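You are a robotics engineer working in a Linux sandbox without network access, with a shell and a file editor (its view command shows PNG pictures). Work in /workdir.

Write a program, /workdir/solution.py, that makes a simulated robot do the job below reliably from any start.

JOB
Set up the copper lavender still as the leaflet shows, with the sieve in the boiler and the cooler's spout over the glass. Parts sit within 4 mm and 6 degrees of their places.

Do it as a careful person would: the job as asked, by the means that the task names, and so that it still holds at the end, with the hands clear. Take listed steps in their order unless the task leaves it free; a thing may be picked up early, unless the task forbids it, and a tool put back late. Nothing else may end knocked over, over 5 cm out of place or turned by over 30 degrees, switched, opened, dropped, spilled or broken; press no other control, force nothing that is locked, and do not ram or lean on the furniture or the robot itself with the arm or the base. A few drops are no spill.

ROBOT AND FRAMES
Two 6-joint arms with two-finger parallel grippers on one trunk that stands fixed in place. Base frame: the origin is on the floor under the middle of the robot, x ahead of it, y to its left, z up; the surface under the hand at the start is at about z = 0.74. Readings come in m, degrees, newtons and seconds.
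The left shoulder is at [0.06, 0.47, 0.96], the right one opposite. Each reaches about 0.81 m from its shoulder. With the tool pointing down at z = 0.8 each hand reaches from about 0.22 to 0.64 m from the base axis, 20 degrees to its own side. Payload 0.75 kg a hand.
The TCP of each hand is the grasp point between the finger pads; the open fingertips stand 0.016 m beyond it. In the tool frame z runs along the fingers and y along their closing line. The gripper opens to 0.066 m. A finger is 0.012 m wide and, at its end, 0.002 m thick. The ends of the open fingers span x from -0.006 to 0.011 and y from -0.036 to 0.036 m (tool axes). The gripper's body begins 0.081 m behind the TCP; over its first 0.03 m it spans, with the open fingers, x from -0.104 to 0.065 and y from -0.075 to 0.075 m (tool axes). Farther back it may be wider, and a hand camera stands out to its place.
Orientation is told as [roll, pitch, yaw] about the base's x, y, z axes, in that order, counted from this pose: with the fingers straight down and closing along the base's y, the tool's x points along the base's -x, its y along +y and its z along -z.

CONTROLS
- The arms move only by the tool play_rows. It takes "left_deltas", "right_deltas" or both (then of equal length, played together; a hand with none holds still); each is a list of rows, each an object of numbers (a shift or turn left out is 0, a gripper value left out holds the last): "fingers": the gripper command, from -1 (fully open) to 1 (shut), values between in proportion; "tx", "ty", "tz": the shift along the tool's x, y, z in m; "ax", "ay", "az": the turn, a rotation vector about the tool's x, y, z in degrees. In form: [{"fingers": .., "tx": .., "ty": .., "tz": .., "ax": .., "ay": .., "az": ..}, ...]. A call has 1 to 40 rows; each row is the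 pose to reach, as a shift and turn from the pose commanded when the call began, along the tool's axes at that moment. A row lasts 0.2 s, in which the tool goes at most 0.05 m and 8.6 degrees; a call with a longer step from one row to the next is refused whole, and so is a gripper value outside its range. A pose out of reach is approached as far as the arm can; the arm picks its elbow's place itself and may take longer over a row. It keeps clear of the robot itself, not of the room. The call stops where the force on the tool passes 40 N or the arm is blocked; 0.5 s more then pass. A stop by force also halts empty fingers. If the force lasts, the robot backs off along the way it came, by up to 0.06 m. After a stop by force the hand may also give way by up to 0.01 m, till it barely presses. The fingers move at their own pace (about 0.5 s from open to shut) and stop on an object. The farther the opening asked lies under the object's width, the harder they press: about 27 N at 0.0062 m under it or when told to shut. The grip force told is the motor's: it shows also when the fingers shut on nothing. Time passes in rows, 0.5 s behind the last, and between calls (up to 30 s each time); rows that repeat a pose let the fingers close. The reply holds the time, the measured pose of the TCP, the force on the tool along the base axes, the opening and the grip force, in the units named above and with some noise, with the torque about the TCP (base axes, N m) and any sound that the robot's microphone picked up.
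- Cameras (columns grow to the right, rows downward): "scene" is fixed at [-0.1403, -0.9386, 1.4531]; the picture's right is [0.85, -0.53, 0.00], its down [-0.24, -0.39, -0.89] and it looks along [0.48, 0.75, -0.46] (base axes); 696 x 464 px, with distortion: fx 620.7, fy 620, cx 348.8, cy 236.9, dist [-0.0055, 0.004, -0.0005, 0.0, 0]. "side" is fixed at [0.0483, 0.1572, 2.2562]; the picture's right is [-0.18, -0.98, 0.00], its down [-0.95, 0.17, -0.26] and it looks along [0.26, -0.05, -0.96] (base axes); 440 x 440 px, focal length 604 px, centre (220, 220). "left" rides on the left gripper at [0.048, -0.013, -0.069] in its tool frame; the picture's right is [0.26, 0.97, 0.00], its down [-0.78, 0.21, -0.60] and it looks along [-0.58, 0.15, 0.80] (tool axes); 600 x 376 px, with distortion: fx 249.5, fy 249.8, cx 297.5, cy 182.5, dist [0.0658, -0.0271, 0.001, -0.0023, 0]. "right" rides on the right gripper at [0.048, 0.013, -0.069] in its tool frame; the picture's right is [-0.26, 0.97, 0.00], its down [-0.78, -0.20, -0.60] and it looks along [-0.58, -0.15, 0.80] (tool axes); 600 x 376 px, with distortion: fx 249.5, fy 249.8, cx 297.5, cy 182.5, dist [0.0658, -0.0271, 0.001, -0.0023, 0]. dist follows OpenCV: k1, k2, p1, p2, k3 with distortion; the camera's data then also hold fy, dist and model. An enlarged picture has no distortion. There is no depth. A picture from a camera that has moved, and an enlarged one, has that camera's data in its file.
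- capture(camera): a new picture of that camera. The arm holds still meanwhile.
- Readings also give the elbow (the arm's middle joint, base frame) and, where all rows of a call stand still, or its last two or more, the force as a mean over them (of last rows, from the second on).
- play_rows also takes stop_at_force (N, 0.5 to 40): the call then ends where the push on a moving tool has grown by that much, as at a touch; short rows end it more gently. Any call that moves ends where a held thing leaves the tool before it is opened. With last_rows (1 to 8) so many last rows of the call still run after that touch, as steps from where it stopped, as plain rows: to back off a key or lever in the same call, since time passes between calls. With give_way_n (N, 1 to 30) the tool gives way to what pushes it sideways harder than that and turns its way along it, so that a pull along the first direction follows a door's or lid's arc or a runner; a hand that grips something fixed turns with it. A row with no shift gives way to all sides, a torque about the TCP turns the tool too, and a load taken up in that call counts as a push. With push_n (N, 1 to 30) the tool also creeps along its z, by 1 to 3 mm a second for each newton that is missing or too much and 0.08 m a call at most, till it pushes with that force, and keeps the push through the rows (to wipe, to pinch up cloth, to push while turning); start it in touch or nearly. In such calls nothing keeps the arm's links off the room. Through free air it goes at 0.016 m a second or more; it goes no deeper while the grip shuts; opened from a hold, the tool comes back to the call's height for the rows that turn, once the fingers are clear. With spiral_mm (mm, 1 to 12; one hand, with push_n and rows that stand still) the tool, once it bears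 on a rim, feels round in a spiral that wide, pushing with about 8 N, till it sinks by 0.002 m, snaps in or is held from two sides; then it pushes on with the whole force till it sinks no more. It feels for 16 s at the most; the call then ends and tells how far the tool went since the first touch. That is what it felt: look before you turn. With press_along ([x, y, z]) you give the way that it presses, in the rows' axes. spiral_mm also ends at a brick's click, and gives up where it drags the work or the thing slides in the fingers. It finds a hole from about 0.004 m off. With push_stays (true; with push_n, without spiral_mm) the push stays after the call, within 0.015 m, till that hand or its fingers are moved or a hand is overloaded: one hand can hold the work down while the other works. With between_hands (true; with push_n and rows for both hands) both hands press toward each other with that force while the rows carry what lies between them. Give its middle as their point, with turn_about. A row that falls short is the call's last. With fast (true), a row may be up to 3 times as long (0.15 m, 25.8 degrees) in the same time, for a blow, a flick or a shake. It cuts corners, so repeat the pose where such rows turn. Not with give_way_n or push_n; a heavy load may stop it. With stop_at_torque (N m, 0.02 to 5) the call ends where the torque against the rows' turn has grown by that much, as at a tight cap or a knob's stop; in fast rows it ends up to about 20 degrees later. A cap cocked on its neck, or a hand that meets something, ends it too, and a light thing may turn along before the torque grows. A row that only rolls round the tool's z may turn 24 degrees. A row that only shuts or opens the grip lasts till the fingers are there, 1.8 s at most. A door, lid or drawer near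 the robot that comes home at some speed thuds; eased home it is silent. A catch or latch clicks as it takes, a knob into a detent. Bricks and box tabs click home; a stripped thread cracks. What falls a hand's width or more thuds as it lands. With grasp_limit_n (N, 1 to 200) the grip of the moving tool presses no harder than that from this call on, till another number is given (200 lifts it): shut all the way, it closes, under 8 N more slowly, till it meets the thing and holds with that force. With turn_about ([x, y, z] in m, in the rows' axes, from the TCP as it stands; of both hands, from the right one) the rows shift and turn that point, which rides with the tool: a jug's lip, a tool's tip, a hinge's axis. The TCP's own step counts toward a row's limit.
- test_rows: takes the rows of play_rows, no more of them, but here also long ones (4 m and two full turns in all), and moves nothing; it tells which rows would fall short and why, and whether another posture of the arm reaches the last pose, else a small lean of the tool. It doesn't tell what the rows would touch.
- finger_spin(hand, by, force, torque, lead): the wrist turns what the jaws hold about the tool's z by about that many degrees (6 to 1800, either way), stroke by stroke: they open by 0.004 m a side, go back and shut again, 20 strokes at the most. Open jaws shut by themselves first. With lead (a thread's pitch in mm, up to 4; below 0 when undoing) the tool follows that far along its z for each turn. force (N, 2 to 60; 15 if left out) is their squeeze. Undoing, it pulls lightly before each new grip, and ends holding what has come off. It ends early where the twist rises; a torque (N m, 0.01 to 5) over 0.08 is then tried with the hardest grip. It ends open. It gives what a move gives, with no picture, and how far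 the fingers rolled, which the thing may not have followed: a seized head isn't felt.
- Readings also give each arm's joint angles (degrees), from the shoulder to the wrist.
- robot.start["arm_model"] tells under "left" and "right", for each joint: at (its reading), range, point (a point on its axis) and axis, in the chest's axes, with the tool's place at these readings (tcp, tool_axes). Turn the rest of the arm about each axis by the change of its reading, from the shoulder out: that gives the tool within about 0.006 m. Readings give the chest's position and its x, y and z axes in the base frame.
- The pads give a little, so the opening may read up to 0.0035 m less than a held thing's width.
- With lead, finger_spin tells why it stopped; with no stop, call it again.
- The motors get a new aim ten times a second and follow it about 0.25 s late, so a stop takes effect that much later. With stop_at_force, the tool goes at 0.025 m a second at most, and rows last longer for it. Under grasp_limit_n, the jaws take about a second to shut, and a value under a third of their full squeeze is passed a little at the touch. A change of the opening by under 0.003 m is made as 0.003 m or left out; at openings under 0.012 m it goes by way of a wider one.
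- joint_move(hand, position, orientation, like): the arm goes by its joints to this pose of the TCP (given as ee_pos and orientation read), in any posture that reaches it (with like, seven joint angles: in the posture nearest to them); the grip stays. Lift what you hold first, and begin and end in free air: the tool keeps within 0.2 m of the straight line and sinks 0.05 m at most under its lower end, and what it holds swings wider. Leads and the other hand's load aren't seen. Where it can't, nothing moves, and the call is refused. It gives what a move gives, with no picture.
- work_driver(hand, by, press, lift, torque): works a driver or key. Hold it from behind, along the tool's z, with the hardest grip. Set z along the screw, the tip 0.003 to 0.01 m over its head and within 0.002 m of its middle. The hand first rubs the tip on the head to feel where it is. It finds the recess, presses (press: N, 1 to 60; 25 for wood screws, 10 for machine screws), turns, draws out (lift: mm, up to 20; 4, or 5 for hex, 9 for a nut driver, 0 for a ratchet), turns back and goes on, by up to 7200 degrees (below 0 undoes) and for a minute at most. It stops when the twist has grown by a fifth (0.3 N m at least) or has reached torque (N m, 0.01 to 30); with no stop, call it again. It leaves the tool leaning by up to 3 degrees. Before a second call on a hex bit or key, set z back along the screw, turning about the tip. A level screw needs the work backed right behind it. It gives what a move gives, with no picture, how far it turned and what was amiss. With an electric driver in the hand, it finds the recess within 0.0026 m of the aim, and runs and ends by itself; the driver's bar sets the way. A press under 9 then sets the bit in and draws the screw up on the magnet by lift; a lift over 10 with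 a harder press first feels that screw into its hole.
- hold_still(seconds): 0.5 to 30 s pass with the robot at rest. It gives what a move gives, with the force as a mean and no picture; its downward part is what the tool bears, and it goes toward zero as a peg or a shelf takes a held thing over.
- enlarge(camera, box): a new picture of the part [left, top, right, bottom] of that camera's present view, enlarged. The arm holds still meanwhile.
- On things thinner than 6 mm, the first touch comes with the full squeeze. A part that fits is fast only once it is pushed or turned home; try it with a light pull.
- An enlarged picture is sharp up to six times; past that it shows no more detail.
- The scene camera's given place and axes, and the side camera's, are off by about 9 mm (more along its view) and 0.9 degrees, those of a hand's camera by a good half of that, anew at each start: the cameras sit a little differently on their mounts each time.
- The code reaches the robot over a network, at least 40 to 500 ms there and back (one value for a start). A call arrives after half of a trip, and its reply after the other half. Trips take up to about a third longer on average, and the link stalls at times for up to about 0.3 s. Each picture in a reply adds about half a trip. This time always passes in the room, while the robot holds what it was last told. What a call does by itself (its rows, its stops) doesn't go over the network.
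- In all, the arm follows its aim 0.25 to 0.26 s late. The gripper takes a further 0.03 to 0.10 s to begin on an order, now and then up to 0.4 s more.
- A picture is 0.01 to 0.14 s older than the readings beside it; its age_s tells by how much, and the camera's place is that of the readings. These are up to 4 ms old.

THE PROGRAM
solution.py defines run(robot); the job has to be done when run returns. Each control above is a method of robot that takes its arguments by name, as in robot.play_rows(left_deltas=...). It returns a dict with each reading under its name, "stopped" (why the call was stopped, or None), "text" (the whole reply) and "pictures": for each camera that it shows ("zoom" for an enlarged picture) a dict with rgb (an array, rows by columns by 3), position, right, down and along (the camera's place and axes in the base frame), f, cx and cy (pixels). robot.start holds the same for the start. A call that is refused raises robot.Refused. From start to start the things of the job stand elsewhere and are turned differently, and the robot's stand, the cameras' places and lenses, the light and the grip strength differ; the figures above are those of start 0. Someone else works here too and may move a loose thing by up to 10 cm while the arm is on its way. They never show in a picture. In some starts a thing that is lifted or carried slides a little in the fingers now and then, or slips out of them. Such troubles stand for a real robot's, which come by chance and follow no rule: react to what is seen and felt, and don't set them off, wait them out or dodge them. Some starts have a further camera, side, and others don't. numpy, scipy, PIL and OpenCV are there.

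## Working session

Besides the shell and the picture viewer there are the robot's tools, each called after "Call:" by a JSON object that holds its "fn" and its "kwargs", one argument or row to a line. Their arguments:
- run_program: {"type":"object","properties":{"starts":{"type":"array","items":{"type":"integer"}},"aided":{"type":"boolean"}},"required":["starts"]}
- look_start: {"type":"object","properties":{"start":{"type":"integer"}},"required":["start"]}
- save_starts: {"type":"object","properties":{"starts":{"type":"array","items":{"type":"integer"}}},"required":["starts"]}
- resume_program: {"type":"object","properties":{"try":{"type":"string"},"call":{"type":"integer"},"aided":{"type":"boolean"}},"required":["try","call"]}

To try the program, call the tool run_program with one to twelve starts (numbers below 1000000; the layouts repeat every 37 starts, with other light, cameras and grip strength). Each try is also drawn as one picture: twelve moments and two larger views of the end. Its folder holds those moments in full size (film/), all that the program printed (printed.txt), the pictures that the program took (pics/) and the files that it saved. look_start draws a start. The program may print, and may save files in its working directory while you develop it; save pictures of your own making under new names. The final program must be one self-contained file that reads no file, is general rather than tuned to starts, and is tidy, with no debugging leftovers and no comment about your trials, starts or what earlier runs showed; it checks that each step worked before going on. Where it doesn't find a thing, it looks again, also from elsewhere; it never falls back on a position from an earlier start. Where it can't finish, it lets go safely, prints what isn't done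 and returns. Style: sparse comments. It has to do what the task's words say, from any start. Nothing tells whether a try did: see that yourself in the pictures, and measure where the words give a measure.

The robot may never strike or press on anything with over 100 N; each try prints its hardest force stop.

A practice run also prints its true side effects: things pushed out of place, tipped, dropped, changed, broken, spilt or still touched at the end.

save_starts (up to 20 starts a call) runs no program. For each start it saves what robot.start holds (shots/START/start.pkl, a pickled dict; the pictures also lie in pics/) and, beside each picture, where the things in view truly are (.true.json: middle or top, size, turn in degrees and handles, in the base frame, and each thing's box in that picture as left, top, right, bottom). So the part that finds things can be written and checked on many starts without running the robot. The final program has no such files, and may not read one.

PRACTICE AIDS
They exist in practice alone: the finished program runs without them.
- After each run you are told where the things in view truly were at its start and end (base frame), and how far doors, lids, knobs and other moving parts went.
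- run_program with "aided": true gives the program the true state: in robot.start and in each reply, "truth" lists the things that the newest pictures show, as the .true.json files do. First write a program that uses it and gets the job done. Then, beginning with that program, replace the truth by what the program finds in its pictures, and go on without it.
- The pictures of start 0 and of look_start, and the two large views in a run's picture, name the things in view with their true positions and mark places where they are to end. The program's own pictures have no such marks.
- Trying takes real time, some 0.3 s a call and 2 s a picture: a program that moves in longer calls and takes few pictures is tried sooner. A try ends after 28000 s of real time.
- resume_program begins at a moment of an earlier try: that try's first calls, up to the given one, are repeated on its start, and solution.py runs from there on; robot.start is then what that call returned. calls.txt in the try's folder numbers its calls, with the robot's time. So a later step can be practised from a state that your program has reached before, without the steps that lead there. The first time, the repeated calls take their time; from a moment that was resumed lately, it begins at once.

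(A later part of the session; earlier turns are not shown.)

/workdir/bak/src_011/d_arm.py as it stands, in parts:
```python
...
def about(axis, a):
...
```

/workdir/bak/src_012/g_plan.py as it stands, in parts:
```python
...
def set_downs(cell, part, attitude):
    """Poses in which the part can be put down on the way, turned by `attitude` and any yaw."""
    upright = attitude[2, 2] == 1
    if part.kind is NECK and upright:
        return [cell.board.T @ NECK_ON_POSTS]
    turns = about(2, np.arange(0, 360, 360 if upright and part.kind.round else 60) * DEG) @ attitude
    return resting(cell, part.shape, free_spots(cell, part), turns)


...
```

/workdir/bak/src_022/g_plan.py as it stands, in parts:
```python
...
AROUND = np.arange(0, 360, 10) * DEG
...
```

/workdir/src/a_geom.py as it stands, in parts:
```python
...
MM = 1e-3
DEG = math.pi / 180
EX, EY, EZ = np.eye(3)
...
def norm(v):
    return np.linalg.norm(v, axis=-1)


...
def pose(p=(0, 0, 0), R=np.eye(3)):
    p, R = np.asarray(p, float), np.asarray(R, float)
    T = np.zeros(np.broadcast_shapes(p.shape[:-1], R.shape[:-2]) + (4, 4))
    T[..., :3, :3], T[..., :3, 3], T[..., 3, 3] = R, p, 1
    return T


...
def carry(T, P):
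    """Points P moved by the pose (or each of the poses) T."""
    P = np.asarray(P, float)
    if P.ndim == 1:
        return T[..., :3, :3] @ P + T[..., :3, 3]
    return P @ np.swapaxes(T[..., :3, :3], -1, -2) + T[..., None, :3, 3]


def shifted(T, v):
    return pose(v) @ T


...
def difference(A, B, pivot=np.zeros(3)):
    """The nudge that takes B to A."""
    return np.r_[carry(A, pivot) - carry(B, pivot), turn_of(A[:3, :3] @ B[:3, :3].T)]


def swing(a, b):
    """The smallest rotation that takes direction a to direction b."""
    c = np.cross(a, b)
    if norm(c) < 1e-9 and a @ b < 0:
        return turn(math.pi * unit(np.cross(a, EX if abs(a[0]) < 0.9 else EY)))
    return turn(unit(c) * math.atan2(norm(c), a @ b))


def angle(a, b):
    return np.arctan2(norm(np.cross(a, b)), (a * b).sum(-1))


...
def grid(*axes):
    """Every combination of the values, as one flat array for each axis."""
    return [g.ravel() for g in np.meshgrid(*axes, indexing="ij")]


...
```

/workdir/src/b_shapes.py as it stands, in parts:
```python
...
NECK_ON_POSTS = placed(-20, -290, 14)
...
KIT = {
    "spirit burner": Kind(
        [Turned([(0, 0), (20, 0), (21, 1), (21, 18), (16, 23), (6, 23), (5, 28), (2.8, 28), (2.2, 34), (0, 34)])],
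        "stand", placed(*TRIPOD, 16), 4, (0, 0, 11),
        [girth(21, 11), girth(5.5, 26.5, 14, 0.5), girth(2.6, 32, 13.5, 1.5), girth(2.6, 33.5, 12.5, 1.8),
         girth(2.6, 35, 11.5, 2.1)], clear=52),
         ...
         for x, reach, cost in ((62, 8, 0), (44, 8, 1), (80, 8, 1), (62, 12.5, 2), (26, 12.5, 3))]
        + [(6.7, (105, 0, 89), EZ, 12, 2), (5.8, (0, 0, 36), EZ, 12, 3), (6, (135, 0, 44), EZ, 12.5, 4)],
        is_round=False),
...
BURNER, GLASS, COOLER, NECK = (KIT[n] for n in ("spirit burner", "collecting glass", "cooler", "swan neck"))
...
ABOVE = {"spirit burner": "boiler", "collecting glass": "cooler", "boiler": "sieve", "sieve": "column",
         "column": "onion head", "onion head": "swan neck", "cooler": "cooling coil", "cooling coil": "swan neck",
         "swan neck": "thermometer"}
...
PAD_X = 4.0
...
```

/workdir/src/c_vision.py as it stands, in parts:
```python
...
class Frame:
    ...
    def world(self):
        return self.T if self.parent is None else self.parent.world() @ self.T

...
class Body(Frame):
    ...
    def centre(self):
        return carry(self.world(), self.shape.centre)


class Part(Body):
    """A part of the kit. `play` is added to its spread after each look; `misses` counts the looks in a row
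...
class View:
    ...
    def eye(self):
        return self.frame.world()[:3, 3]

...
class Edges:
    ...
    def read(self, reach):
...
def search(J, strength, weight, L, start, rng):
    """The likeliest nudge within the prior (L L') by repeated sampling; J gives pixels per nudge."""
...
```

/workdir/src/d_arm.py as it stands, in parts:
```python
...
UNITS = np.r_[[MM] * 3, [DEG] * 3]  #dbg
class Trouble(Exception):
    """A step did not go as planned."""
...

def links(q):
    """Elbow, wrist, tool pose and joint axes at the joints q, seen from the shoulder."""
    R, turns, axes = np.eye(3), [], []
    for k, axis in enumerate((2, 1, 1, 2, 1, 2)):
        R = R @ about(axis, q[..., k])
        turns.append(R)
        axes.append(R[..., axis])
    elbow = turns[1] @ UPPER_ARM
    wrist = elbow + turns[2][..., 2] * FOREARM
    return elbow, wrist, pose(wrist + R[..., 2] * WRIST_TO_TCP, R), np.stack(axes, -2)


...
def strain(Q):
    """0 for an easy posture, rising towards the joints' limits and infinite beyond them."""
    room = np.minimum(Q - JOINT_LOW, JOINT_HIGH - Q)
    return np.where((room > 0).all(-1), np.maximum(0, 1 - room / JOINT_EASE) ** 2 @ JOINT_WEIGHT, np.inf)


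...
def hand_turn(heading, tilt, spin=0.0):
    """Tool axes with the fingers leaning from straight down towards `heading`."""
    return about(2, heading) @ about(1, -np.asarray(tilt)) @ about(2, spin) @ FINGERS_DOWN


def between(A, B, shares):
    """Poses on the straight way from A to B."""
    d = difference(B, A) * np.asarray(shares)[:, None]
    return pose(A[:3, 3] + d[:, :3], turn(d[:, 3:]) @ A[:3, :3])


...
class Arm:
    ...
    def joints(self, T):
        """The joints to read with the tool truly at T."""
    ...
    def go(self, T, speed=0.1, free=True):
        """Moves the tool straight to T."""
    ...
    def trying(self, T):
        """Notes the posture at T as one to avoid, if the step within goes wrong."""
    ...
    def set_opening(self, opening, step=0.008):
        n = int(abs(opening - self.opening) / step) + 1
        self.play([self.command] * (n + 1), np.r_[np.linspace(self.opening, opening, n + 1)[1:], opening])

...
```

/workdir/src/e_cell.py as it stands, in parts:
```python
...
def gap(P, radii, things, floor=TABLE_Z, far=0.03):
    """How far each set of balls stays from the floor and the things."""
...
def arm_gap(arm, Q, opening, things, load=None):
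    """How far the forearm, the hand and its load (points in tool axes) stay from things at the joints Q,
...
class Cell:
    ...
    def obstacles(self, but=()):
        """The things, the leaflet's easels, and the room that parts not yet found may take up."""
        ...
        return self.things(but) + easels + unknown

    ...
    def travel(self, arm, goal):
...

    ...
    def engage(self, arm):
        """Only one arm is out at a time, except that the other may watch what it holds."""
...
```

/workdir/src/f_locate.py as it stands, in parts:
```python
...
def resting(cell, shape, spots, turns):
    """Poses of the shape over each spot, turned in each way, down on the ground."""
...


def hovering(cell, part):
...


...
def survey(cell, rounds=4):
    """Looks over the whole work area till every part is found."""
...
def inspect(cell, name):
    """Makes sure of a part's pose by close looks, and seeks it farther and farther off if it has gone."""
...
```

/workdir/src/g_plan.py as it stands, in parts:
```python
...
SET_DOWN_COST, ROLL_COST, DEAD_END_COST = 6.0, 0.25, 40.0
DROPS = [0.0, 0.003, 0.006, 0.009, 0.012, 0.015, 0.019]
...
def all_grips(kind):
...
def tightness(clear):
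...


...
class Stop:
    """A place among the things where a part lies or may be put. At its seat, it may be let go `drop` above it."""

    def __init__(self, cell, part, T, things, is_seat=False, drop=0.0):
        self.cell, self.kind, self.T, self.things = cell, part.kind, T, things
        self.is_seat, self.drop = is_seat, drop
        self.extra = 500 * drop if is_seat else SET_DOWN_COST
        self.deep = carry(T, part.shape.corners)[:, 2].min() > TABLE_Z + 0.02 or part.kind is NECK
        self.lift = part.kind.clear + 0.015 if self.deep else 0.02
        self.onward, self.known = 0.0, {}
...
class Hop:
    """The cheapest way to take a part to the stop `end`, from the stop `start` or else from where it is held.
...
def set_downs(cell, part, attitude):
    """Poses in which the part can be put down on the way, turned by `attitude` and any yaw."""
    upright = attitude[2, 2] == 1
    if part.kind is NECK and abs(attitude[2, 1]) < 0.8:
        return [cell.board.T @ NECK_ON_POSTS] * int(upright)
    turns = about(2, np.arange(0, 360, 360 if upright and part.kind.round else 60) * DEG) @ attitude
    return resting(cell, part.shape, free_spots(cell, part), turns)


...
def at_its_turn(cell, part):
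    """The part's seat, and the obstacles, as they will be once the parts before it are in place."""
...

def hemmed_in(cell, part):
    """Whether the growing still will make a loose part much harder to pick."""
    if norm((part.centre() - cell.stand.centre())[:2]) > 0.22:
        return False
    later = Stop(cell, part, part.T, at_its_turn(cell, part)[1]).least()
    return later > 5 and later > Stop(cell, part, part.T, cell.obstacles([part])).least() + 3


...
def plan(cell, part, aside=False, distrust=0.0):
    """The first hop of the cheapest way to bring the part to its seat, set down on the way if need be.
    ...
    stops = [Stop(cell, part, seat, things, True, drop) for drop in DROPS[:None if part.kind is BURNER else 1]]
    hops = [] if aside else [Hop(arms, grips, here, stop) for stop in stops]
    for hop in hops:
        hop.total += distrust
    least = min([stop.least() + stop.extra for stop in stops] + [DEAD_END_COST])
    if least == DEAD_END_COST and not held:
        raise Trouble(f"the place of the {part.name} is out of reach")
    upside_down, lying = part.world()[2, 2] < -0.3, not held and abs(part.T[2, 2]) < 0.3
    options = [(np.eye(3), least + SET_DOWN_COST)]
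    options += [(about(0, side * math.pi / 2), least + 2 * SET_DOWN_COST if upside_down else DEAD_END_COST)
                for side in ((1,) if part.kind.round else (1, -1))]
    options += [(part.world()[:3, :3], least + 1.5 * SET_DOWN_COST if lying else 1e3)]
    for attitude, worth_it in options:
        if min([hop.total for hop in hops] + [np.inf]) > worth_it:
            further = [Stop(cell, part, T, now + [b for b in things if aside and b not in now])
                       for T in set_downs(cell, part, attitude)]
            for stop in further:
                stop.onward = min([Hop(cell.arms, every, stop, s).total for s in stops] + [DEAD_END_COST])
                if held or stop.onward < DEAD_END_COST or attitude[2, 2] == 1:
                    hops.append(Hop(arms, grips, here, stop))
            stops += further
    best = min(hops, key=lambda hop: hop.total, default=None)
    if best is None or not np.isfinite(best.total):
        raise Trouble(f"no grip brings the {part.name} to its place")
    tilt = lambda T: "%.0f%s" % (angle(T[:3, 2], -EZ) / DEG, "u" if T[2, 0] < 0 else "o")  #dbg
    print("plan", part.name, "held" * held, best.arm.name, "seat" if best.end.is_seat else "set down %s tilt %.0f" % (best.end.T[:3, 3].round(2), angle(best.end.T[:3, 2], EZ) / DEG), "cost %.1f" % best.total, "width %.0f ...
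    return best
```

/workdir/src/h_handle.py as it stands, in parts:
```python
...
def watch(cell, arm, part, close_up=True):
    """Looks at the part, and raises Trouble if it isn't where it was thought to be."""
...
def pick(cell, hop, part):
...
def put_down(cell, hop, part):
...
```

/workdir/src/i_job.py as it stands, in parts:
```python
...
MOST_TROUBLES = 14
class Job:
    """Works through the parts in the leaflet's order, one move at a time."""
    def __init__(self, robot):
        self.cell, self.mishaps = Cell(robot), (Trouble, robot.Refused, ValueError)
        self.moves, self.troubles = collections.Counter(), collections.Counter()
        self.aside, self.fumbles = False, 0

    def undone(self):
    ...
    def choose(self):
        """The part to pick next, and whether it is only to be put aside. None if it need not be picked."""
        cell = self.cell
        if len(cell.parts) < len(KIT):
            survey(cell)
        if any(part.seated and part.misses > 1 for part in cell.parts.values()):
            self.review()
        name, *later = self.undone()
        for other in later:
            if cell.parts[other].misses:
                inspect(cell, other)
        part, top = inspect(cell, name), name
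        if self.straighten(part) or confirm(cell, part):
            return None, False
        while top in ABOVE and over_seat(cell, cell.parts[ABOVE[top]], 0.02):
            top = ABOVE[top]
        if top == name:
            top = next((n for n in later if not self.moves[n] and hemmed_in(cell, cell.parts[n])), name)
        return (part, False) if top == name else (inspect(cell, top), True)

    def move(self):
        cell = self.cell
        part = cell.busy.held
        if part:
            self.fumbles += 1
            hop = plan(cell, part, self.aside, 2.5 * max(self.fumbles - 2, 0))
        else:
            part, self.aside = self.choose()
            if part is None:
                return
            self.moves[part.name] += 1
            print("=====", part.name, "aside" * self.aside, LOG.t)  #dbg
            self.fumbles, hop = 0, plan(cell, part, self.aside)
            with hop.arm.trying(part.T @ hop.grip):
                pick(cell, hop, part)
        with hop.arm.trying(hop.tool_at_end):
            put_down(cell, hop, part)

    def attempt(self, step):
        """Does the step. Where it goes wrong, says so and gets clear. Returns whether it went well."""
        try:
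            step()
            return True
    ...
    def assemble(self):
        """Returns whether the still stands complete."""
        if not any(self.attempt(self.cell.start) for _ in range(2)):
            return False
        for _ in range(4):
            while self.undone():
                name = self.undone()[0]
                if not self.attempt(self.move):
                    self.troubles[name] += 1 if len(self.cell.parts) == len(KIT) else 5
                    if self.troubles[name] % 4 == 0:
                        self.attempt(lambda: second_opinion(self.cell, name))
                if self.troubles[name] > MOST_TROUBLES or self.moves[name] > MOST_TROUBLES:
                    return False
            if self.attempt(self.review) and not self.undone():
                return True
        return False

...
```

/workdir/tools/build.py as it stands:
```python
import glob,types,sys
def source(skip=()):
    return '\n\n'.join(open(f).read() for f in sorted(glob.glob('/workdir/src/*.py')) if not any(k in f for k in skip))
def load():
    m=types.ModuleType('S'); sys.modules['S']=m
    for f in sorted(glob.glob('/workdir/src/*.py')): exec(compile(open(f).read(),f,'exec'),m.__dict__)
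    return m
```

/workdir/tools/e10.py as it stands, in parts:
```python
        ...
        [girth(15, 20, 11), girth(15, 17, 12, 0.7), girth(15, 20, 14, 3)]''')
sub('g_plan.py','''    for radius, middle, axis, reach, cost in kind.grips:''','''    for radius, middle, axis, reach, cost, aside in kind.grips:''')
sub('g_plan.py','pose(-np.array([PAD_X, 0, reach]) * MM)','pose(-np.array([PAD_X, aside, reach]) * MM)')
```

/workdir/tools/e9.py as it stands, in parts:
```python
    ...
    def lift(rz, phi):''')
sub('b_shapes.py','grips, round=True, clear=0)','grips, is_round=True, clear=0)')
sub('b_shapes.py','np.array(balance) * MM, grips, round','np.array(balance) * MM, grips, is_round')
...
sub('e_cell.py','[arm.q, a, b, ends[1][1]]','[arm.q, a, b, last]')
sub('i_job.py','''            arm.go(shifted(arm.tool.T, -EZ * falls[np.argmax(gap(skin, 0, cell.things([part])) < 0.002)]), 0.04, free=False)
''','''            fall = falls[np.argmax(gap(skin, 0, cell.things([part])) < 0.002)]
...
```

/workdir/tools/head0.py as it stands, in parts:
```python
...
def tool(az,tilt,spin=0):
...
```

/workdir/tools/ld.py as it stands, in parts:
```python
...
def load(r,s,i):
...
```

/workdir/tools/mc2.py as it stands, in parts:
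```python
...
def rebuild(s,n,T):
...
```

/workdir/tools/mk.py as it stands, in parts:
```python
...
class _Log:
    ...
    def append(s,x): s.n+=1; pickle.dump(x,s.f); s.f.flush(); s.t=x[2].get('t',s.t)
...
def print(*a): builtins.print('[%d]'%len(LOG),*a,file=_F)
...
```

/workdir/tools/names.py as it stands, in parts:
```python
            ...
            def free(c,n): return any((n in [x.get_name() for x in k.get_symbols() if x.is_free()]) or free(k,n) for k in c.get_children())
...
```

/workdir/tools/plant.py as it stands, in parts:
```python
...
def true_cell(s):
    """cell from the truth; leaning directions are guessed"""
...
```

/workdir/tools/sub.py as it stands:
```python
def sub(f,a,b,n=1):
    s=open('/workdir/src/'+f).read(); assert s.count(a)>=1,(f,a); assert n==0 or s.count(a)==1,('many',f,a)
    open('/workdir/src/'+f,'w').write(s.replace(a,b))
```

```bash
cd /workdir/tools; export OMP_NUM_THREADS=1 OPENBLAS_NUM_THREADS=1; python - <<'E'
from sub import sub
sub('b_shapes.py','''        + [(6.7, (105, 0, 89), EZ, 12, 2), (5.8, (0, 0, 36), EZ, 12, 3), (6, (135, 0, 44), EZ, 12.5, 4)],''','''        + [(6.7, (105, 0, 89), EZ, 12, 2), (6.7, (105, 0, 90), EZ, 14.5, 3), (5.8, (0, 0, 36), EZ, 12, 3),
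           (5.8, (0, 0, 44), EZ, 14.5, 4), (6, (135, 0, 44), EZ, 12.5, 4)],''')
sub('d_arm.py','''def links(q):''','''class NoGrip(Trouble):
    """No way was found to take a part from where it is."""


def links(q):''')
sub('g_plan.py','''        raise Trouble(f"no grip brings''','''        raise NoGrip(f"no grip brings''')
sub('g_plan.py','''    if part.kind is NECK and abs(attitude[2, 1]) < 0.8:
        return [cell.board.T @ NECK_ON_POSTS] * int(upright)
''','''    if part.kind is NECK and upright:
        return [cell.board.T @ NECK_ON_POSTS]
''')
sub('g_plan.py','''    options = [(np.eye(3), least + SET_DOWN_COST)]
    options += [(about(0, side * math.pi / 2), least + 2 * SET_DOWN_COST if upside_down else DEAD_END_COST)
                for side in ((1,) if part.kind.round else (1, -1))]
    options += [(part.world()[:3, :3], least + 1.5 * SET_DOWN_COST if lying else 1e3)]
    for attitude, worth_it in options:
        if min([hop.total for hop in hops] + [np.inf]) > worth_it:
            further = [Stop(cell, part, T, now + [b for b in things if aside and b not in now])
                       for T in set_downs(cell, part, attitude)]
''','''    options = [(np.eye(3), 0, least + SET_DOWN_COST)]
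    options += [(about(0, side * math.pi / 2), 0, least + 2 * SET_DOWN_COST if upside_down else DEAD_END_COST)
                for side in ((1,) if part.kind.round else (1, -1))]
    options += [(part.world()[:3, :3], 0, least + 1.5 * SET_DOWN_COST if lying else 1e3)]
    if held:
        options += [(swing(cell.busy.tool.T[:3, 2], -EZ) @ part.world()[:3, :3], drop, 1e3) for drop in DROPS[1::2]]
    for attitude, drop, worth_it in options:
        if min([hop.total for hop in hops] + [np.inf]) > worth_it:
            further = [Stop(cell, part, T, now + [b for b in things if aside and b not in now], drop=drop)
                       for T in set_downs(cell, part, attitude)]
''')
sub('g_plan.py','''At its seat, it may be let go `drop` above it."""''','''It may be let go `drop` above that."""''')
sub('g_plan.py','''def hemmed_in(cell, part):''','''def pick_cost(cell, part, T, things):
    return Stop(cell, part, T, things).least()


def hemmed_in(cell, part):''')
sub('g_plan.py','''    later = Stop(cell, part, part.T, at_its_turn(cell, part)[1]).least()
    return later > 5 and later > Stop(cell, part, part.T, cell.obstacles([part])).least() + 3
''','''    later = pick_cost(cell, part, part.T, at_its_turn(cell, part)[1])
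    return later > 5 and later > pick_cost(cell, part, part.T, cell.obstacles([part])) + 3
''')
open('/workdir/src/hh_free.py','w').write('''# ---------------------------------------------------------------- freeing a part that no grip can take

FINGERTIP = np.array([PAD_X, 0, 14]) * MM


def stack(cell, part):
    """The part and those that sit above it in the still, from the bottom up."""
    above = cell.parts.get(ABOVE.get(part.name))
    return [part] + (stack(cell, above) if part.seated and above and above.seated else [])


def blocker(cell, part):
    """The first part to put aside so that this one can be picked, if that would help."""
    others = [cell.parts[name] for name in KIT if name != part.name]
    groups = [stack(cell, b) for b in others if norm((b.centre() - part.centre())[:2]) < 0.2]
    best, least = None, pick_cost(cell, part, part.T, cell.obstacles([part]))
    for group in filter(None, groups + [[b for b in others if b.seated]]):
        cost = pick_cost(cell, part, part.T, cell.obstacles([part] + group)) + SET_DOWN_COST * len(group)
        if cost < least and np.isfinite(pick_cost(cell, group[-1], group[-1].T, cell.obstacles(group[-1:]))):
            best, least = group[-1], cost
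    return best


def strokes(cell, arm, part, way):
    """The first tool pose and the stroke of ever longer pushes that the shut fingers can give the part."""
    things, skin = cell.obstacles([part]), carry(part.T, part.shape.skin(0.005))
    turns = hand_turn(*grid(AROUND[::2], np.arange(0, 81, 10) * DEG, AROUND[::9]))
    behind = part.centre() + way * (((skin - part.centre()) @ way).min() - 0.01)
    starts = pose(behind - turns @ FINGERTIP, turns)

    def cost(T, among):
        Q = arm.joints(T)
        total = strain(Q)
        live = np.isfinite(total)
        if live.any():
            total[live] += tightness(arm_gap(arm, Q[live], 0, among) - 0.002)
        return total

    total = sum(cost(starts @ pose(-EZ * back), things + [part]) for back in (0, 0.025, 0.055))
    for length in np.arange(0.02, 0.095, 0.01):
        starts, total = starts[np.isfinite(total)], total[np.isfinite(total)]
        total = total + 0.2 * cost(shifted(starts, way * length), things)
        if not np.isfinite(total).any() or gap((skin + way * (length - 0.01) + EZ * 0.005)[None], 0, things) < -MM:
            return
        yield starts[total.argmin()], way * length


def plan_shove(cell, part):
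    """The arm, its first pose and its stroke that push the part to the best place, and the pose it gets there."""
    options = []
    for way in about(2, AROUND[::2]) @ EX:
        pushes = [(arm, *push) for arm in cell.arms for push in strokes(cell, arm, part, way)]
        if pushes:
            arm, start, stroke = max(pushes, key=lambda push: norm(push[2]))
            pushed = Part(part.name, shifted(part.T, stroke - 0.01 * way))
            T = shifted(pushed.T, -EZ * hovering(cell, pushed))
            reach = min(norm(pushed.centre() - a.shoulder) for a in cell.arms)
            cost = min(pick_cost(cell, part, T, cell.obstacles([part])), 25) + 60 * reach - 30 * norm(stroke)
            options.append((cost + 2 * cell.rng.random(), arm, start, stroke, T))
    if not options:
        raise Trouble(f"the {part.name} can't be pushed free")
    return min(options, key=lambda option: option[0])[1:]


def shove(cell, part):
    """Pushes the part gently along the ground, and stops if it jams."""
    arm, start, stroke, rest = plan_shove(cell, part)
    print("shove", part.name, arm.name, (stroke / MM).round(), "tilt %.0f" % (angle(start[:3, 2], -EZ) / DEG))  #dbg
    cell.engage(arm)
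    arm.set_opening(0, 0.02)
    cell.travel(arm, start @ pose(-EZ * 0.055))
    for back in (0.025, 0):
        watch(cell, arm, part)
        arm.go(start @ pose(-EZ * back), 0.05)
    for T in between(start, shifted(start, stroke), np.linspace(0, 1, int(norm(stroke) / 0.012) + 2)[1:]):
        arm.go(T, 0.02, free=False)
        print("pushed", (difference(T, arm.tool.T, FINGERTIP) / UNITS).round(1))  #dbg
        if norm(difference(T, arm.tool.T, FINGERTIP)[:3]) > 0.009:
            break
    part.T = rest
    arm.go(start, 0.05)
    arm.go(start @ pose(-EZ * 0.055), 0.05)
''')
E
cat > mc4.py <<'E'
from mc2 import *
def solve2(c,n):
    p=c.parts[n]; log=[]; stuck=False
    for k in range(10):
        try:
            if stuck:
                b=blocker(c,p)
                if b:
                    h=plan(c,b,True); b.T=h.end.T; b.seated=False; log.append('-'+b.name[:6]); continue
            h=plan(c,p,any(not c.parts[m].seated for m in list(KIT)[:list(KIT).index(n)]))
            return 'ok  ',log+['%.0f'%h.total]
        except NoGrip as e:
            if not stuck and blocker(c,p): stuck=True; continue
            try: a,st,sk,T=plan_shove(c,p)
            except Trouble as e: return 'FAIL',log
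            p.T=T; log.append('shove %s t%.0f'%((sk[:2]/MM).round(),angle(st[:3,2],-EZ)/DEG))
            if sum('shove' in l for l in log)>3: return 'FAIL',log
        except Trouble as e: return 'FAIL',log+[str(e)]
    return 'FAIL',log
cases=pickle.load(open(F,'rb'))
for i in map(int,sys.argv[1:]):
    s,n,T=cases[i]; c=rebuild(s,n,T); ctr=c.parts[n].centre(); t=time.time(); r,log=solve2(c,n)
    print(r,i,n,(ctr-c.stand.T[:3,3]).round(2)[:2],T[:3,2].round(1),*log,'%.0fs'%(time.time()-t),flush=True)
E
timeout 3000 python mc4.py 4 8 19 42 46 47 49 52 54 63 64 79 84 99 112 122 125 126 129 137 144 146 147 158 166 171 187 189 198 202 206 212 223 226 237 249 252 254 259 262 266 274 284 292 299 > /tmp/mc_b.txt 2>&1 & sleep 400; cat /tmp/mc_b.txt
```

```text
FAIL 4 column [0.14 0.03] [-0.8  0.6  0. ] 21s
ok   8 swan neck [ 0.03 -0.07] [ 0.7  0.7 -0. ] shove [-46.  39.] t50 53 51s
ok   19 thermometer [-0.03  0.02] [ 0.4 -0.6  0.7] shove [-45. -78.] t50 2 36s
FAIL 42 boiler [0.12 0.19] [ 0.2  0.9 -0.4] shove [ 15. -13.] t40 shove [ 10. -17.] t50 17s
FAIL 46 cooler [ 0.12 -0.06] [0. 0. 1.] shove [10. 17.] t60 62s
FAIL 47 cooling coil [ 0.11 -0.01] [-0.5  0.9 -0. ] 38s
ok   49 thermometer [-0.03  0.04] [ 0.6  0.8 -0. ] shove [-45.  78.] t50 2 43s
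ok   52 boiler [-0.04  0.17] [ 0.6  0.7 -0.4] -column 5 8s
ok   54 column [0.06 0.01] [0. 0. 1.] -sieve -boiler 14 21s
FAIL 63 sieve [0.07 0.03] [0. 0. 1.] 17s
ok   64 column [ 0.07 -0.  ] [-0. -0. -1.] -sieve -boiler 21 48s
FAIL 79 thermometer [ 0.13 -0.11] [-0.6 -0.3  0.7] 24s
FAIL 84 column [0.1  0.16] [0. 0. 1.] 14s
```

```bash
cd /workdir/tools; export OMP_NUM_THREADS=1 OPENBLAS_NUM_THREADS=1; python - <<'E'
from sub import sub
sub('i_job.py','''        self.aside, self.fumbles = False, 0
''','''        self.aside, self.fumbles, self.stuck = False, 0, None
''')
sub('i_job.py','''        part, top = inspect(cell, name), name
''','''        if self.stuck:
            part = inspect(cell, self.stuck)
            other = blocker(cell, part)
            return (inspect(cell, other.name), True) if other else (part, part.name != name)
        part, top = inspect(cell, name), name
''')
sub('i_job.py','''    def move(self):
''','''    def unblock(self, part):
        """Helps a part that no grip can take: others are to be put aside for it, or it is pushed free."""
        if not self.stuck and blocker(self.cell, part):
            self.stuck = part.name
        elif self.moves[part.name] > 2 and not part.seated and hovering(self.cell, part) < 0.02:
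            shove(self.cell, part)

    def move(self):
''')
sub('i_job.py','''            self.fumbles, hop = 0, plan(cell, part, self.aside)
            with hop.arm.trying(part.T @ hop.grip):
                pick(cell, hop, part)
''','''            try:
                self.fumbles, hop = 0, plan(cell, part, self.aside)
            except NoGrip:
                self.unblock(part)
                raise
            with hop.arm.trying(part.T @ hop.grip):
                pick(cell, hop, part)
        if part.name == self.stuck:
            self.stuck = None
''')
sub('i_job.py','''                if self.troubles[name] > MOST_TROUBLES or self.moves[name] > MOST_TROUBLES:''','''                if max([self.troubles[name], *self.moves.values()]) > MOST_TROUBLES:''')
E
cat > o7.py <<'E'
from ld import *
for i in (399,631,651,660):
    c,p,a=load(25,418,i); t=time.time()
    try: plan(c,p,*a)
    except NoGrip as e:
        b=blocker(c,p); print(e,b and b.name)
        if b: plan(c,b,True)
    print('%.0fs'%(time.time()-t))
E
python o7.py; cat /tmp/mc_b.txt | tail -n +14
```

```text
no grip brings the cooler to its place swan neck
plan swan neck  right set down [ 0.55 -0.32  0.75] tilt 0 cost 16.1 width 12 tilts 28o 31o drop 0 [65. -4.] [65. -6.]
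25s
plan swan neck  right set down [ 0.55 -0.32  0.75] tilt 0 cost 27.8 width 12 tilts 23o 70u drop 0 [ 80. -54.] [  89. -138.]
6s
plan swan neck held right set down [ 0.55 -0.32  0.75] tilt 0 cost 25.3 width 12 tilts 6u 89o drop 0 [  50. -166.] [ 68. 136.]
1s
plan swan neck held right set down [ 0.51 -0.55  0.75] tilt 89 cost 24.9 width 12 tilts 89u 0o drop 0.003 [ 72. 140.] [108. 130.]
41s
FAIL 99 thermometer [ 0.03 -0.01] [-0.6  0.3  0.7] shove [19. -7.] t60 70s
ok   112 boiler [0.13 0.27] [ 0.7 -0.6 -0.4] shove [-9. 49.] t50 shove [-16.  89.] t50 shove [-45.  78.] t50 12 23s
```

```bash
cd /workdir/tools; export OMP_NUM_THREADS=1 OPENBLAS_NUM_THREADS=1; timeout 280 python o6.py 25 410 | head -3; cat > o9.py <<'E'
from ld import *
c,p,a=load(25,410,86)
print(p.T.round(3),hovering(c,p),p.centre()-c.stand.T[:3,3])
for way in about(2, AROUND[::2]) @ EX:
    print(way.round(1),[[(round(norm(s)/MM),round(angle(T[:3,2],-EZ)/DEG)) for T,s in strokes(c,arm,p,way)] for arm in c.arms])
E
python o9.py; cat /tmp/mc_b.txt | tail -n +16
```

```text
55 spirit burner
79 spirit burner
86 spirit burner
[[ 0.64   0.662  0.391  0.579]
 [ 0.738 -0.387 -0.552 -0.056]
 [-0.214  0.642 -0.736  0.796]
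 [ 0.     0.     0.     1.   ]] 0.00017030207778034878 [0.0229 0.0479 0.0314]
[1. 0. 0.] [[], []]
[0.9 0.3 0. ] [[], []]
[0.8 0.6 0. ] [[], []]
[0.5 0.9 0. ] [[], []]
[0.2 1.  0. ] [[], []]
[-0.2  1.   0. ] [[], []]
[-0.5  0.9  0. ] [[], []]
[-0.8  0.6  0. ] [[], []]
[-0.9  0.3  0. ] [[], []]
[-1.  0.  0.] [[], []]
[-0.9 -0.3  0. ] [[], []]
[-0.8 -0.6  0. ] [[], []]
[-0.5 -0.9  0. ] [[], []]
[-0.2 -1.   0. ] [[], []]
[ 0.2 -1.   0. ] [[], []]
[ 0.5 -0.9  0. ] [[], []]
[ 0.8 -0.6  0. ] [[], []]
[ 0.9 -0.3  0. ] [[], []]
FAIL 122 boiler [0.11 0.13] [-0.5 -0.8 -0.4] shove [-15. -26.] t50 shove [ -5. -30.] t60 shove [ 28. -10.] t50 shove [  5. -30.] t50 23s
ok   125 onion head [0.06 0.03] [0. 0. 1.] -column -sieve -boiler 12 28s
ok   126 cooler [ 0.12 -0.09] [0. 0. 1.] shove [19.  7.] t30 18 37sException ignored on flushing sys.stdout:
BrokenPipeError: [Errno 32] Broken pipe
```

```bash
cd /workdir; python - <<'E'
import glob,re
rows=[]
for d in sorted(sum([glob.glob('/workdir/runs/%s_start*'%a) for a in '015 016 017 018 019 020 022 023 025'.split()],[])):
    try: lines=open(d+'/dbg.txt').read().split('\n')
    except: continue
    ev=[]; cur=None; pl=None
    for j,l in enumerate(lines):
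        m=re.search(r'plan (.*?) +(held )?(left|right) (seat|set down).* width (\d+) tilts (\S+) (\S+)',l)
        if m and not m.group(2): pl=m
        m=re.search(r'closed (.*?) (0\.\d+) ([\d.]+)',l)
        if m: cur=[m.group(1).split()[-1][:4],pl.group(5),pl.group(6),float(m.group(2)),m.group(3),'']; ev.append(cur)
        if cur and ('left the tool' in l or 'slipped out' in l): cur[5]+='X'
        if cur and 'has shifted' in l: cur[5]+='s'
    b=[e for e in ev if e[0]=='burn']; o=[e[0]+e[5] for e in ev if e[0]!='burn' and e[5]]
    if any(e[5] for e in b) or len(o)>0: print(d[-12:].replace('start','').split('/')[-1],' '.join('%s/%s/%.1f/%s%s'%(e[1],e[2],e[3]*1000,e[4][:2],' '+e[5] if e[5] else '') for e in b),'|',*o)
    else: rows.append(b)
import collections
print(len(rows),'quiet',collections.Counter(e[1] for b in rows for e in b))
E
tail -n +19 /tmp/mc_b.txt
```

```text
015_11 5/30u/0.0/20 5/30u/0.0/20 5/30u/0.0/20 5/10o/0.0/20 5/23u/0.0/20 5/13u/10.1/24 5/8o/25.9/25 5/6u/0.0/20 5/24o/10.1/24 5/28u/0.0/20 5/30o/9.8/24 X 5/30o/10.1/24 5/48u/0.0/20 5/48u/2.8/26 X |
015_15 5/35u/3.5/32 | neckss thers
015_16 5/37u/3.8/20 | cools coilX neckss
015_2 5/25u/3.6/33 | sievs coluX
015_27 5/40u/3.1/33 | heads cools neckss
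015_3 5/25u/3.6/33 X 5/25u/3.4/33 X 5/25u/4.0/4. | heads coils necksss
015_34 5/40u/4.6/3. | coluX headX neckss
015_36 5/10u/3.6/34 | thers
015_7 5/30u/3.6/22 | neckss
016_1 5/32u/3.7/33 | coilX
016_2 5/25u/3.6/32 | coilX therX
016_3 5/25u/3.4/33 | thers
016_4 5/30u/3.2/32 | coils
017_1 5/33u/3.3/33 | coilX coils neckX
017_19 5/30u/4.3/4. | sievs
017_22 5/20u/3.5/33 | sievs
018_26 5/25u/4.4/7. | sievs
018_28 5/27u/3.8/32 | cools
018_29 5/30u/4.6/2. | coilX
018_30 5/30u/3.4/31 | sievss
018_35 5/50o/4.5/5. | coluX headX
018_53 5/37u/3.6/25 X 5/40u/3.6/25 s | glass sievs headX
018_73 5/10u/4.1/7. X 5/10u/3.7/32 | glasX boilX boils neckss
019_101 5/40u/3.0/32 s | boilX
019_104 5/30u/3.7/21 | coils
019_107 5/20u/3.4/33 | coluX headX coilX
020_205 5/40u/0.0/23 5/40u/3.0/29 s | glass
020_213 5/26u/3.4/32 | sievs necks
020_217 5/15u/4.3/4. | coilX
020_225 5/25u/4.3/4. X 5/30u/3.5/30 X 42/32u/40.6/29 5/56u/3.5/31 | glasX headsss neckX
020_229 5/30u/3.5/32 | glass coluX colus cools coils necks
020_253 5/21u/4.3/4. s |
022_258 5/10u/4.2/4. | thers
022_263 5/30u/4.3/5. | sievsss sievs
022_268 5/15u/3.6/32 | coilX coilsX coilss
022_274 5/35u/3.2/32 | neckss
022_279 5/40u/3.4/21 | sievX sievssssss
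022_285 5/25u/3.6/30 | coilss
022_290 5/21u/3.6/32 | sievs
022_293 5/40u/3.8/32 | coolX neckX
023_279 5/40u/3.5/21 | sievs
023_293 5/45o/9.3/31 5/45o/0.0/25 X 11/10o/9.9/30 5/35u/2.9/31 sX 42/22u/40.6/31 5/55u/3.2/32 | boils sievss
023_302 5/30u/3.3/32 s | glassX neckX neckss
023_303 5/30u/4.5/5. | coluX
023_307 5/30u/3.4/29 | coolss
023_320 5/30u/3.6/23 X 5/30u/3.4/22 |
023_326 5/30u/3.6/32 | necks
023_329 5/20u/4.3/4. | cools
025_410 5/25u/3.4/32 X |
025_412 5/30u/4.1/6. | sievs headX neckss thers
025_413 5/30u/3.1/33 | colus
025_417 5/30u/4.4/5. | coils
025_418 5/30u/3.6/22 X 5/30u/3.6/23 | coolX coolX neckss
41 quiet Counter({'5': 42})
FAIL 129 thermometer [0.14 0.08] [-0.4  0.6  0.7] 28s
```

```bash
cd /workdir/tools; cat x6.py; sleep 420; tail -n +20 /tmp/mc_b.txt; grep -n "^ *6[56][0-9]" ../runs/025_start418/calls.txt | head -20
```

```text
_run=run
def run(robot):
    import traceback,resource
    t0=time.time()
    try: _run(Rec(robot))
    except Exception: builtins.print(traceback.format_exc()[-300:]); print(traceback.format_exc())
    print('t',time.time()-t0,time.process_time(),LOG.t,resource.getrusage(0).ru_maxrss/1e3)
FAIL 137 cooling coil [ 0.07 -0.04] [-0.8  0.6 -0. ] shove [-10.  17.] t60 60s
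FAIL 144 column [0.14 0.06] [0. 0. 1.] 12s
ok   146 cooler [ 0.04 -0.21] [-0.6  0.8  0. ] -coolin 9 34s
FAIL 147 cooling coil [ 0.07 -0.04] [-0.3 -1.  -0. ] 33s
ok   158 swan neck [ 0.11 -0.13] [-1. -0. -0.] -coolin -cooler 33 53s
ok   166 cooler [ 0.06 -0.2 ] [ 0.7 -0.7  0. ] -coolin 18 43s
ok   171 collecting glass [ 0.   -0.11] [-0.6  0.8  0. ] shove [-85.  31.] t40 2 23s
FAIL 187 cooling coil [ 0.06 -0.03] [ 1.   0.2 -0. ] shove [19. -7.] t60 75s
ok   189 thermometer [-0.05 -0.04] [-1.  0. -0.] -swan n -coolin -cooler -collec 11 91s
650:650 1163.2 s play_rows
651:651 1173.1 s play_rows
652:652 1181.7 s play_rows
653:653 1184.2 s play_rows
654:654 1191.4 s play_rows
655:655 1191.4 s capture
656:656 1191.5 s enlarge
657:657 1191.6 s capture
658:658 1191.7 s enlarge
659:659 1194.8 s play_rows
660:660 1227.0 s play_rows
661:661 1229.6 s play_rows
662:662 1231.5 s play_rows
663:663 1233.7 s play_rows
664:664 1240.9 s play_rows
665:665 1249.5 s play_rows
666:666 1251.4 s play_rows
```

```bash
cd /workdir/tools; export OMP_NUM_THREADS=1 OPENBLAS_NUM_THREADS=1; tail -n +29 /tmp/mc_b.txt; pgrep -fa mc4; ls ../runs/025_start418/log.pkl; cat ../src/i_job.py | sed -n 40,100p; python mkres.py 25 418 659; echo "NECK.grips = [g for g in NECK.grips if g[3] != 14.5]" >> ../solution.py; tail -15 ../solution.py
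```

```text
FAIL 198 swan neck [ 0.03 -0.01] [-0.7 -0.7 -0. ] shove [ 28. -10.] t40 48s
FAIL 202 boiler [-0.1  0.2] [-0. -0. -1.] shove [-45.  78.] t40 shove [-85.  31.] t20 shove [-85.  31.] t30 shove [-69.  58.] t40 26s
FAIL 206 cooler [ 0.12 -0.09] [-1.  -0.2  0. ] shove [-3. 20.] t40 shove [-3. 20.] t50 shove [10. 17.] t40 shove [15. 13.] t40 80s
FAIL 212 boiler [0.12 0.15] [ 0.8 -0.4 -0.4] shove [-14. -79.] t40 shove [ 28. -10.] t50 shove [  3. -20.] t40 shove [ -3. -20.] t50 22s
FAIL 223 sieve [0.1 0.1] [ 0.4  0.8 -0.5] shove [ 10. -17.] t50 46s
ok   226 cooler [ 0.07 -0.19] [ 0.6 -0.8  0. ] -coolin 13 38s
ok   237 cooling coil [ 0.06 -0.05] [0. 0. 1.] -cooler 8 35s
ok   249 thermometer [ 0.   -0.06] [-0.7 -0.2  0.7] -swan n -coolin -cooler -collec 17 67s
FAIL 252 boiler [0.08 0.26] [ 0. -0. -1.] shove [16. 89.] t40 shove [-61. -51.] t70 shove [16. 89.] t30 shove [16. 89.] t20 20s
ok   254 column [0.03 0.  ] [0. 0. 1.] -coolin 13 19s
ok   259 thermometer [-0.03  0.03] [0.6 0.8 0. ] shove [-45.  78.] t30 5 39s
FAIL 262 boiler [0.08 0.16] [ 0.  0. -1.] shove [ 10. -17.] t30 shove [47. 17.] t30 shove [-16. -89.] t60 shove [ 28. -10.] t40 16s
FAIL 266 cooler [ 0.07 -0.07] [0.3 1.  0. ] shove [-10.  17.] t50 31s
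FAIL 274 column [0.14 0.28] [-0.6 -0.8  0. ] shove [-16. -89.] t60 shove [19.  7.] t50 shove [ 10. -17.] t60 69s
FAIL 284 column [0.13 0.09] [-0. -0. -1.] 21s
ok   292 boiler [0.03 0.29] [-0.6 -0.6 -0.4] -onion  2 8s
FAIL 299 thermometer [ 0.06 -0.05] [0.4 0.6 0.7] 30s
../runs/025_start418/log.pkl
            twist(self.cell, hop, part)
        return True

    def choose(self):
        """The part to pick next, and whether it is only to be put aside. None if it need not be picked."""
        cell = self.cell
        if len(cell.parts) < len(KIT):
            survey(cell)
        if any(part.seated and part.misses > 1 for part in cell.parts.values()):
            self.review()
        name, *later = self.undone()
        for other in later:
            if cell.parts[other].misses:
                inspect(cell, other)
        if self.stuck:
            part = inspect(cell, self.stuck)
            other = blocker(cell, part)
            return (inspect(cell, other.name), True) if other else (part, part.name != name)
        part, top = inspect(cell, name), name
        if self.straighten(part) or confirm(cell, part):
            return None, False
        while top in ABOVE and over_seat(cell, cell.parts[ABOVE[top]], 0.02):
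            top = ABOVE[top]
        if top == name:
            top = next((n for n in later if not self.moves[n] and hemmed_in(cell, cell.parts[n])), name)
        return (part, False) if top == name else (inspect(cell, top), True)

    def unblock(self, part):
        """Helps a part that no grip can take: others are to be put aside for it, or it is pushed free."""
        if not self.stuck and blocker(self.cell, part):
            self.stuck = part.name
        elif self.moves[part.name] > 2 and not part.seated and hovering(self.cell, part) < 0.02:
            shove(self.cell, part)

    def move(self):
        cell = self.cell
        part = cell.busy.held
        if part:
            self.fumbles += 1
            hop = plan(cell, part, self.aside, 2.5 * max(self.fumbles - 2, 0))
        else:
            part, self.aside = self.choose()
            if part is None:
                return
            self.moves[part.name] += 1
            print("=====", part.name, "aside" * self.aside, LOG.t)  #dbg
            try:
                self.fumbles, hop = 0, plan(cell, part, self.aside)
            except NoGrip:
                self.unblock(part)
                raise
            with hop.arm.trying(part.T @ hop.grip):
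                pick(cell, hop, part)
        if part.name == self.stuck:
            self.stuck = None
        with hop.arm.trying(hop.tool_at_end):
            put_down(cell, hop, part)

    def attempt(self, step):
        """Does the step. Where it goes wrong, says so and gets clear. Returns whether it went well."""
        try:
    try: _run(Rec(Resumed(robot)))
    except Exception: builtins.print(traceback.format_exc()[-300:]); print(traceback.format_exc())
    print('t',time.time()-t0,time.process_time(),LOG.t,resource.getrusage(0).ru_maxrss/1e3)

class Resumed:
    def __init__(s,r):
        s.r=r; s.Refused=r.Refused; s.f=open('/workdir/runs/025_start418/log.pkl','rb'); s.start=pickle.load(s.f)[2]; s.i=0
    def __getattr__(s,n):
        def f(**k):
            if s.i>=659: return getattr(s.r,n)(**k)
            s.i+=1; m,kk,out=pickle.load(s.f); assert m==n,(s.i,m,n)
            if 'refused' in out: raise s.Refused(out['refused'])
            return out
        return f
NECK.grips = [g for g in NECK.grips if g[3] != 14.5]
```

Call:
{"fn": "resume_program", "kwargs": {
  "try": "025_start418",
  "call": 659
}}

```text
start 418: the program ran to its end; ended at 1498 s after 165 calls; force stops 0; side effects: none; picture: runs/026_start418/film.png
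truly, at the start (base frame, m): spirit burner middle [0.396, 0.171, 0.769], turned 127.0 degrees; boiler middle [0.667, 0.234, 0.784], turned 6.0 degrees; sieve middle [0.368, 0.024, 0.763], turned -124.0 degrees; column middle [0.541, 0.226, 0.775], turned -26.0 degrees; onion head middle [0.439, 0.341, 0.776], turned 178.0 degrees; cooler middle [0.64, -0.226, 0.788], turned 66.0 degrees; cooling coil middle [0.521, -0.21, 0.799], turned -94.0 degrees; swan neck middle [0.597, -0.31, 0.802], turned 180.0 degrees; thermometer middle [0.342, -0.108, 0.753], turned 131.0 degrees; collecting glass middle [0.362, -0.257, 0.764], turned 117.0 degrees; still stand middle [0.56, -0.02, 0.795], turned -90.0 degrees; lavender still board middle [0.55, -0.02, 0.772], turned -90.0 degrees
truly, at the end (base frame, m): spirit burner middle [0.579, 0.044, 0.785], turned 113.0 degrees; boiler middle [0.578, 0.044, 0.846], turned -18.0 degrees; sieve middle [0.577, 0.044, 0.881], turned -64.0 degrees; column middle [0.577, 0.045, 0.893], turned -16.0 degrees; onion head middle [0.578, 0.045, 0.938], turned 83.0 degrees; cooler middle [0.564, -0.09, 0.868], turned -89.0 degrees; cooling coil middle [0.577, -0.089, 0.883], turned -117.0 degrees; swan neck middle [0.577, -0.022, 0.966], turned -90.0 degrees; thermometer middle [0.577, 0.016, 1.013], turned 155.0 degrees; collecting glass middle [0.521, -0.09, 0.792], turned 115.0 degrees
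truly, parts that move: brown carton left top flap turns from 90 (shut) to 0 (open) degrees: 0 at the start, 0 to 0 on the way, 0 at the end; brown carton front top flap turns from 90 (shut) to 0 (open) degrees: 0 at the start, 0 to 0 on the way, 0 at the end; brown carton back top flap turns from 90 (shut) to 0 (open) degrees: 0 at the start, 0 to 0 on the way, 0 at the end
```

```bash
cd /workdir; awk -F'[][]' '$2>=660' runs/026_start418/dbg.txt | grep -v "observe\|witness" | cut -c1-190; sed -n '/^\[39[0-9]\]/,/^\[45[0-9]\] plan/p' runs/026_start418/dbg.txt | grep -v "observe\|unpropped" | cut -c1-140
```

```text
[660] plan swan neck held right set down [ 0.51 -0.55  0.75] tilt 89 cost 24.9 width 12 tilts 89u 0o drop 0.003 [ 72. 140.] [108. 130.]
[679] down swan neck 0.003 [-0.9  1.1 -2.  -0.7  0.1  0. ]
[679] let go swan neck [-0.9  1.1 -2.  -0.7  0.1  0. ]
[689] found swan neck 0.45 [ 0.515 -0.464  0.747] tilt 93 [-0.8  0.6 -0.1] 
[689] ===== swan neck  1266.0
[689] plan swan neck  right set down [ 0.55 -0.32  0.75] tilt 0 cost 28.2 width 12 tilts 23o 70u drop 0 [127. -89.] [  88. -138.]
[701] closed swan neck 0.011 23.4 [-0.8  0.1 -0.1  0.   0.   0. ]
[722] down swan neck 0 [ 1.1 -0.   0.3  0.3 -0.2  0.1]
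[722] let go swan neck [ 1.1 -0.   0.3  0.3 -0.2  0.1]
[732] found swan neck 0.73 [ 0.624 -0.316  0.802] tilt 0 [-0. -0.  1.] 
[732] ===== swan neck  1346.7
[732] plan swan neck  right seat cost 4.0 width 12 tilts 46u 46u drop 0.0 [68. 48.] [ 56. -44.]
[745] closed swan neck 0.011 22.6 [-0.1  0.3 -0.6  0.1 -0.  -0.2]
[769] down swan neck 0.0 [-0.3  0.7  0.4  0.5  0.5  0.3]
[769] let go swan neck [-0.3  0.7  0.4  0.5  0.5  0.3]
[776] misfit swan neck [ 0.1 -0.1  0.1  0.1 -0.  -0.1] True
[783] unpropped thermometer 0.33 [ 0.363 -0.115  0.753] [0.5 0.2 0.8]
[783] found thermometer 0.55 [ 0.367 -0.114  0.753] tilt 0 [-0. -0.  1.] 
[783] ===== thermometer  1420.8
[783] plan thermometer  left seat cost 2.2 width 30 tilts 55u 55u drop 0.0 [ 80. 125.] [52. 45.]
[797] closed thermometer 0.0283 21.0 [ 0.4 -0.   1.2 -0.1 -0.2 -0.4]
[809] down thermometer 0.0 [ 0.5  0.1  1.  -0.3 -0.3  0.3]
[809] let go thermometer [ 0.5  0.1  1.  -0.3 -0.3  0.3]
[814] misfit thermometer [ 0.6 -0.2 -0.2 -0.6 -0.2  0. ] True
[824] misfit spirit burner [ 0.1  0.  -0.3 -0.3  0.3 -0. ] True
[824] misfit collecting glass [ 0.3 -0.2  0.2  0.9 -0.1 -0. ] True
[824] misfit boiler [-0.  -0.4 -0.6 -0.3  0.   0. ] True
[824] misfit sieve [-0.9 -0.1  1.   0.3  0.  -0. ] True
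[824] misfit column [-0.7 -0.   0.8 -0.3  0.1  0. ] True
[824] misfit onion head [ 0.3  0.1 -0.  -0.3  0.8 -0. ] True
[824] misfit cooler [-0.5 -0.  -0.1 -0.1  0.1  1. ] True
[824] misfit cooling coil [-0.5  0.7 -0.  -0.1  0.3 -0. ] True
[824] misfit swan neck [-0.6 -0.2 -0.1  0.1  0.3  0.4] True
[824] misfit thermometer [ 0.2  0.9  0.3  0.1  0.3 -0. ] True
[825] The still is set up.
[825] t 735.8044059276581 321.636511504 1497.6 480.38
[390] found cooler 0.56 [ 0.62  -0.29   0.773] tilt 90 [ 0.6 -0.8  0. ] unsure
[393] found cooler 0.56 [ 0.62  -0.29   0.773] tilt 90 [ 0.6 -0.8  0. ] 
[399] found cooler 0.58 [ 0.619 -0.291  0.772] tilt 90 [ 0.6 -0.8  0. ] 
[399] ===== cooler  651.4
[399] no grip brings the cooler to its place
[437] found swan neck 0.40 [ 0.641 -0.443  0.749] tilt 91 [ 0.1  1.  -0. ] 
[444] found swan neck 0.43 [ 0.641 -0.444  0.748] tilt 93 [ 0.1  1.  -0.1] 
[450] found cooler 0.59 [ 0.619 -0.291  0.773] tilt 90 [ 0.6 -0.8  0. ] 
[450] ===== cooler  796.0
[450] plan cooler  right set down [ 0.45 -0.51  0.74] tilt 0 cost 9.7 width 52 tilts 31o 60u drop 0 [59. 50.] [ 97. 153.]
```

```bash
cd /workdir/tools; export OMP_NUM_THREADS=1 OPENBLAS_NUM_THREADS=1; cp -r ../src ../bak/src_026; cat x6.py > x7.py; cat >> x7.py <<'E'

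_assemble=Job.assemble
def assemble(self):
    cell=self.cell; cell.start(); survey(cell); cell.start=lambda:None
    for name,rel,att in (("column",(0.06,0.002),np.eye(3)),("thermometer",(-0.027,0.025),about(0,math.pi/2))):
        part=inspect(cell,name); now=cell.obstacles([part]); here=Stop(cell,part,part.T,now)
        spot=carry(cell.stand.T,np.array([*rel,0]))
        Ts=resting(cell,part.shape,spot[None],about(2,np.arange(0,360,60 if att[2,2]<1 else 360)*DEG)@(att if att[2,2]==1 else np.eye(3)))
        hop=min((Hop(cell.arms,all_grips(part.kind),here,Stop(cell,part,T,now)) for T in Ts[:1]),key=lambda h:h.total)
        print("SETUP",name,hop.total)
        if np.isfinite(hop.total):
            self.attempt(lambda:(pick(cell,hop,part),put_down(cell,hop,part))); self.moves[name]=1
    return _assemble(self)
Job.assemble=assemble
E
python mk.py x7.py; cat > o10.py <<'E'
from mc2 import *
for s in (2,5,9,12):
  for n,rel in (('column',(0.06,0.002)),('thermometer',(-0.027,0.025)),('thermometer',(-0.02,0.01))):
    c=true_cell(s); p=c.parts[n]; T=resting(c,p.shape,carry(c.stand.T,np.array([*rel,0]))[None],np.eye(3)[None])[0]
    now=c.obstacles([p]); h=Hop(c.arms,all_grips(p.kind),Stop(c,p,p.T,now),Stop(c,p,T,now))
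    c=rebuild(s,n,T); p=c.parts[n]; b=blocker(c,p)
    print(s,c.stand.T[:2,3].round(2),n,rel,'setup %.1f'%h.total,'later %.1f'%pick_cost(c,p,T,c.obstacles([p])),b and b.name,flush=True)
E
python o10.py
```

```text
2 [ 0.56 -0.02] column (0.06, 0.002) setup inf later inf None
2 [ 0.56 -0.02] thermometer (-0.027, 0.025) setup 7.6 later 1.2 None
2 [ 0.56 -0.02] thermometer (-0.02, 0.01) setup 7.2 later 1.9 None
5 [ 0.56 -0.02] column (0.06, 0.002) setup inf later inf None
5 [ 0.56 -0.02] thermometer (-0.027, 0.025) setup 7.3 later 1.2 None
5 [ 0.56 -0.02] thermometer (-0.02, 0.01) setup 6.9 later 1.9 None
9 [0.56 0.08] column (0.06, 0.002) setup 8.5 later inf sieve
9 [0.56 0.08] thermometer (-0.027, 0.025) setup 11.1 later 0.9 None
9 [0.56 0.08] thermometer (-0.02, 0.01) setup 10.6 later 1.4 None
12 [0.56 0.03] column (0.06, 0.002) setup 14.2 later inf sieve
12 [0.56 0.03] thermometer (-0.027, 0.025) setup 8.0 later 2.1 None
12 [0.56 0.03] thermometer (-0.02, 0.01) setup 7.8 later 1.7 None
```

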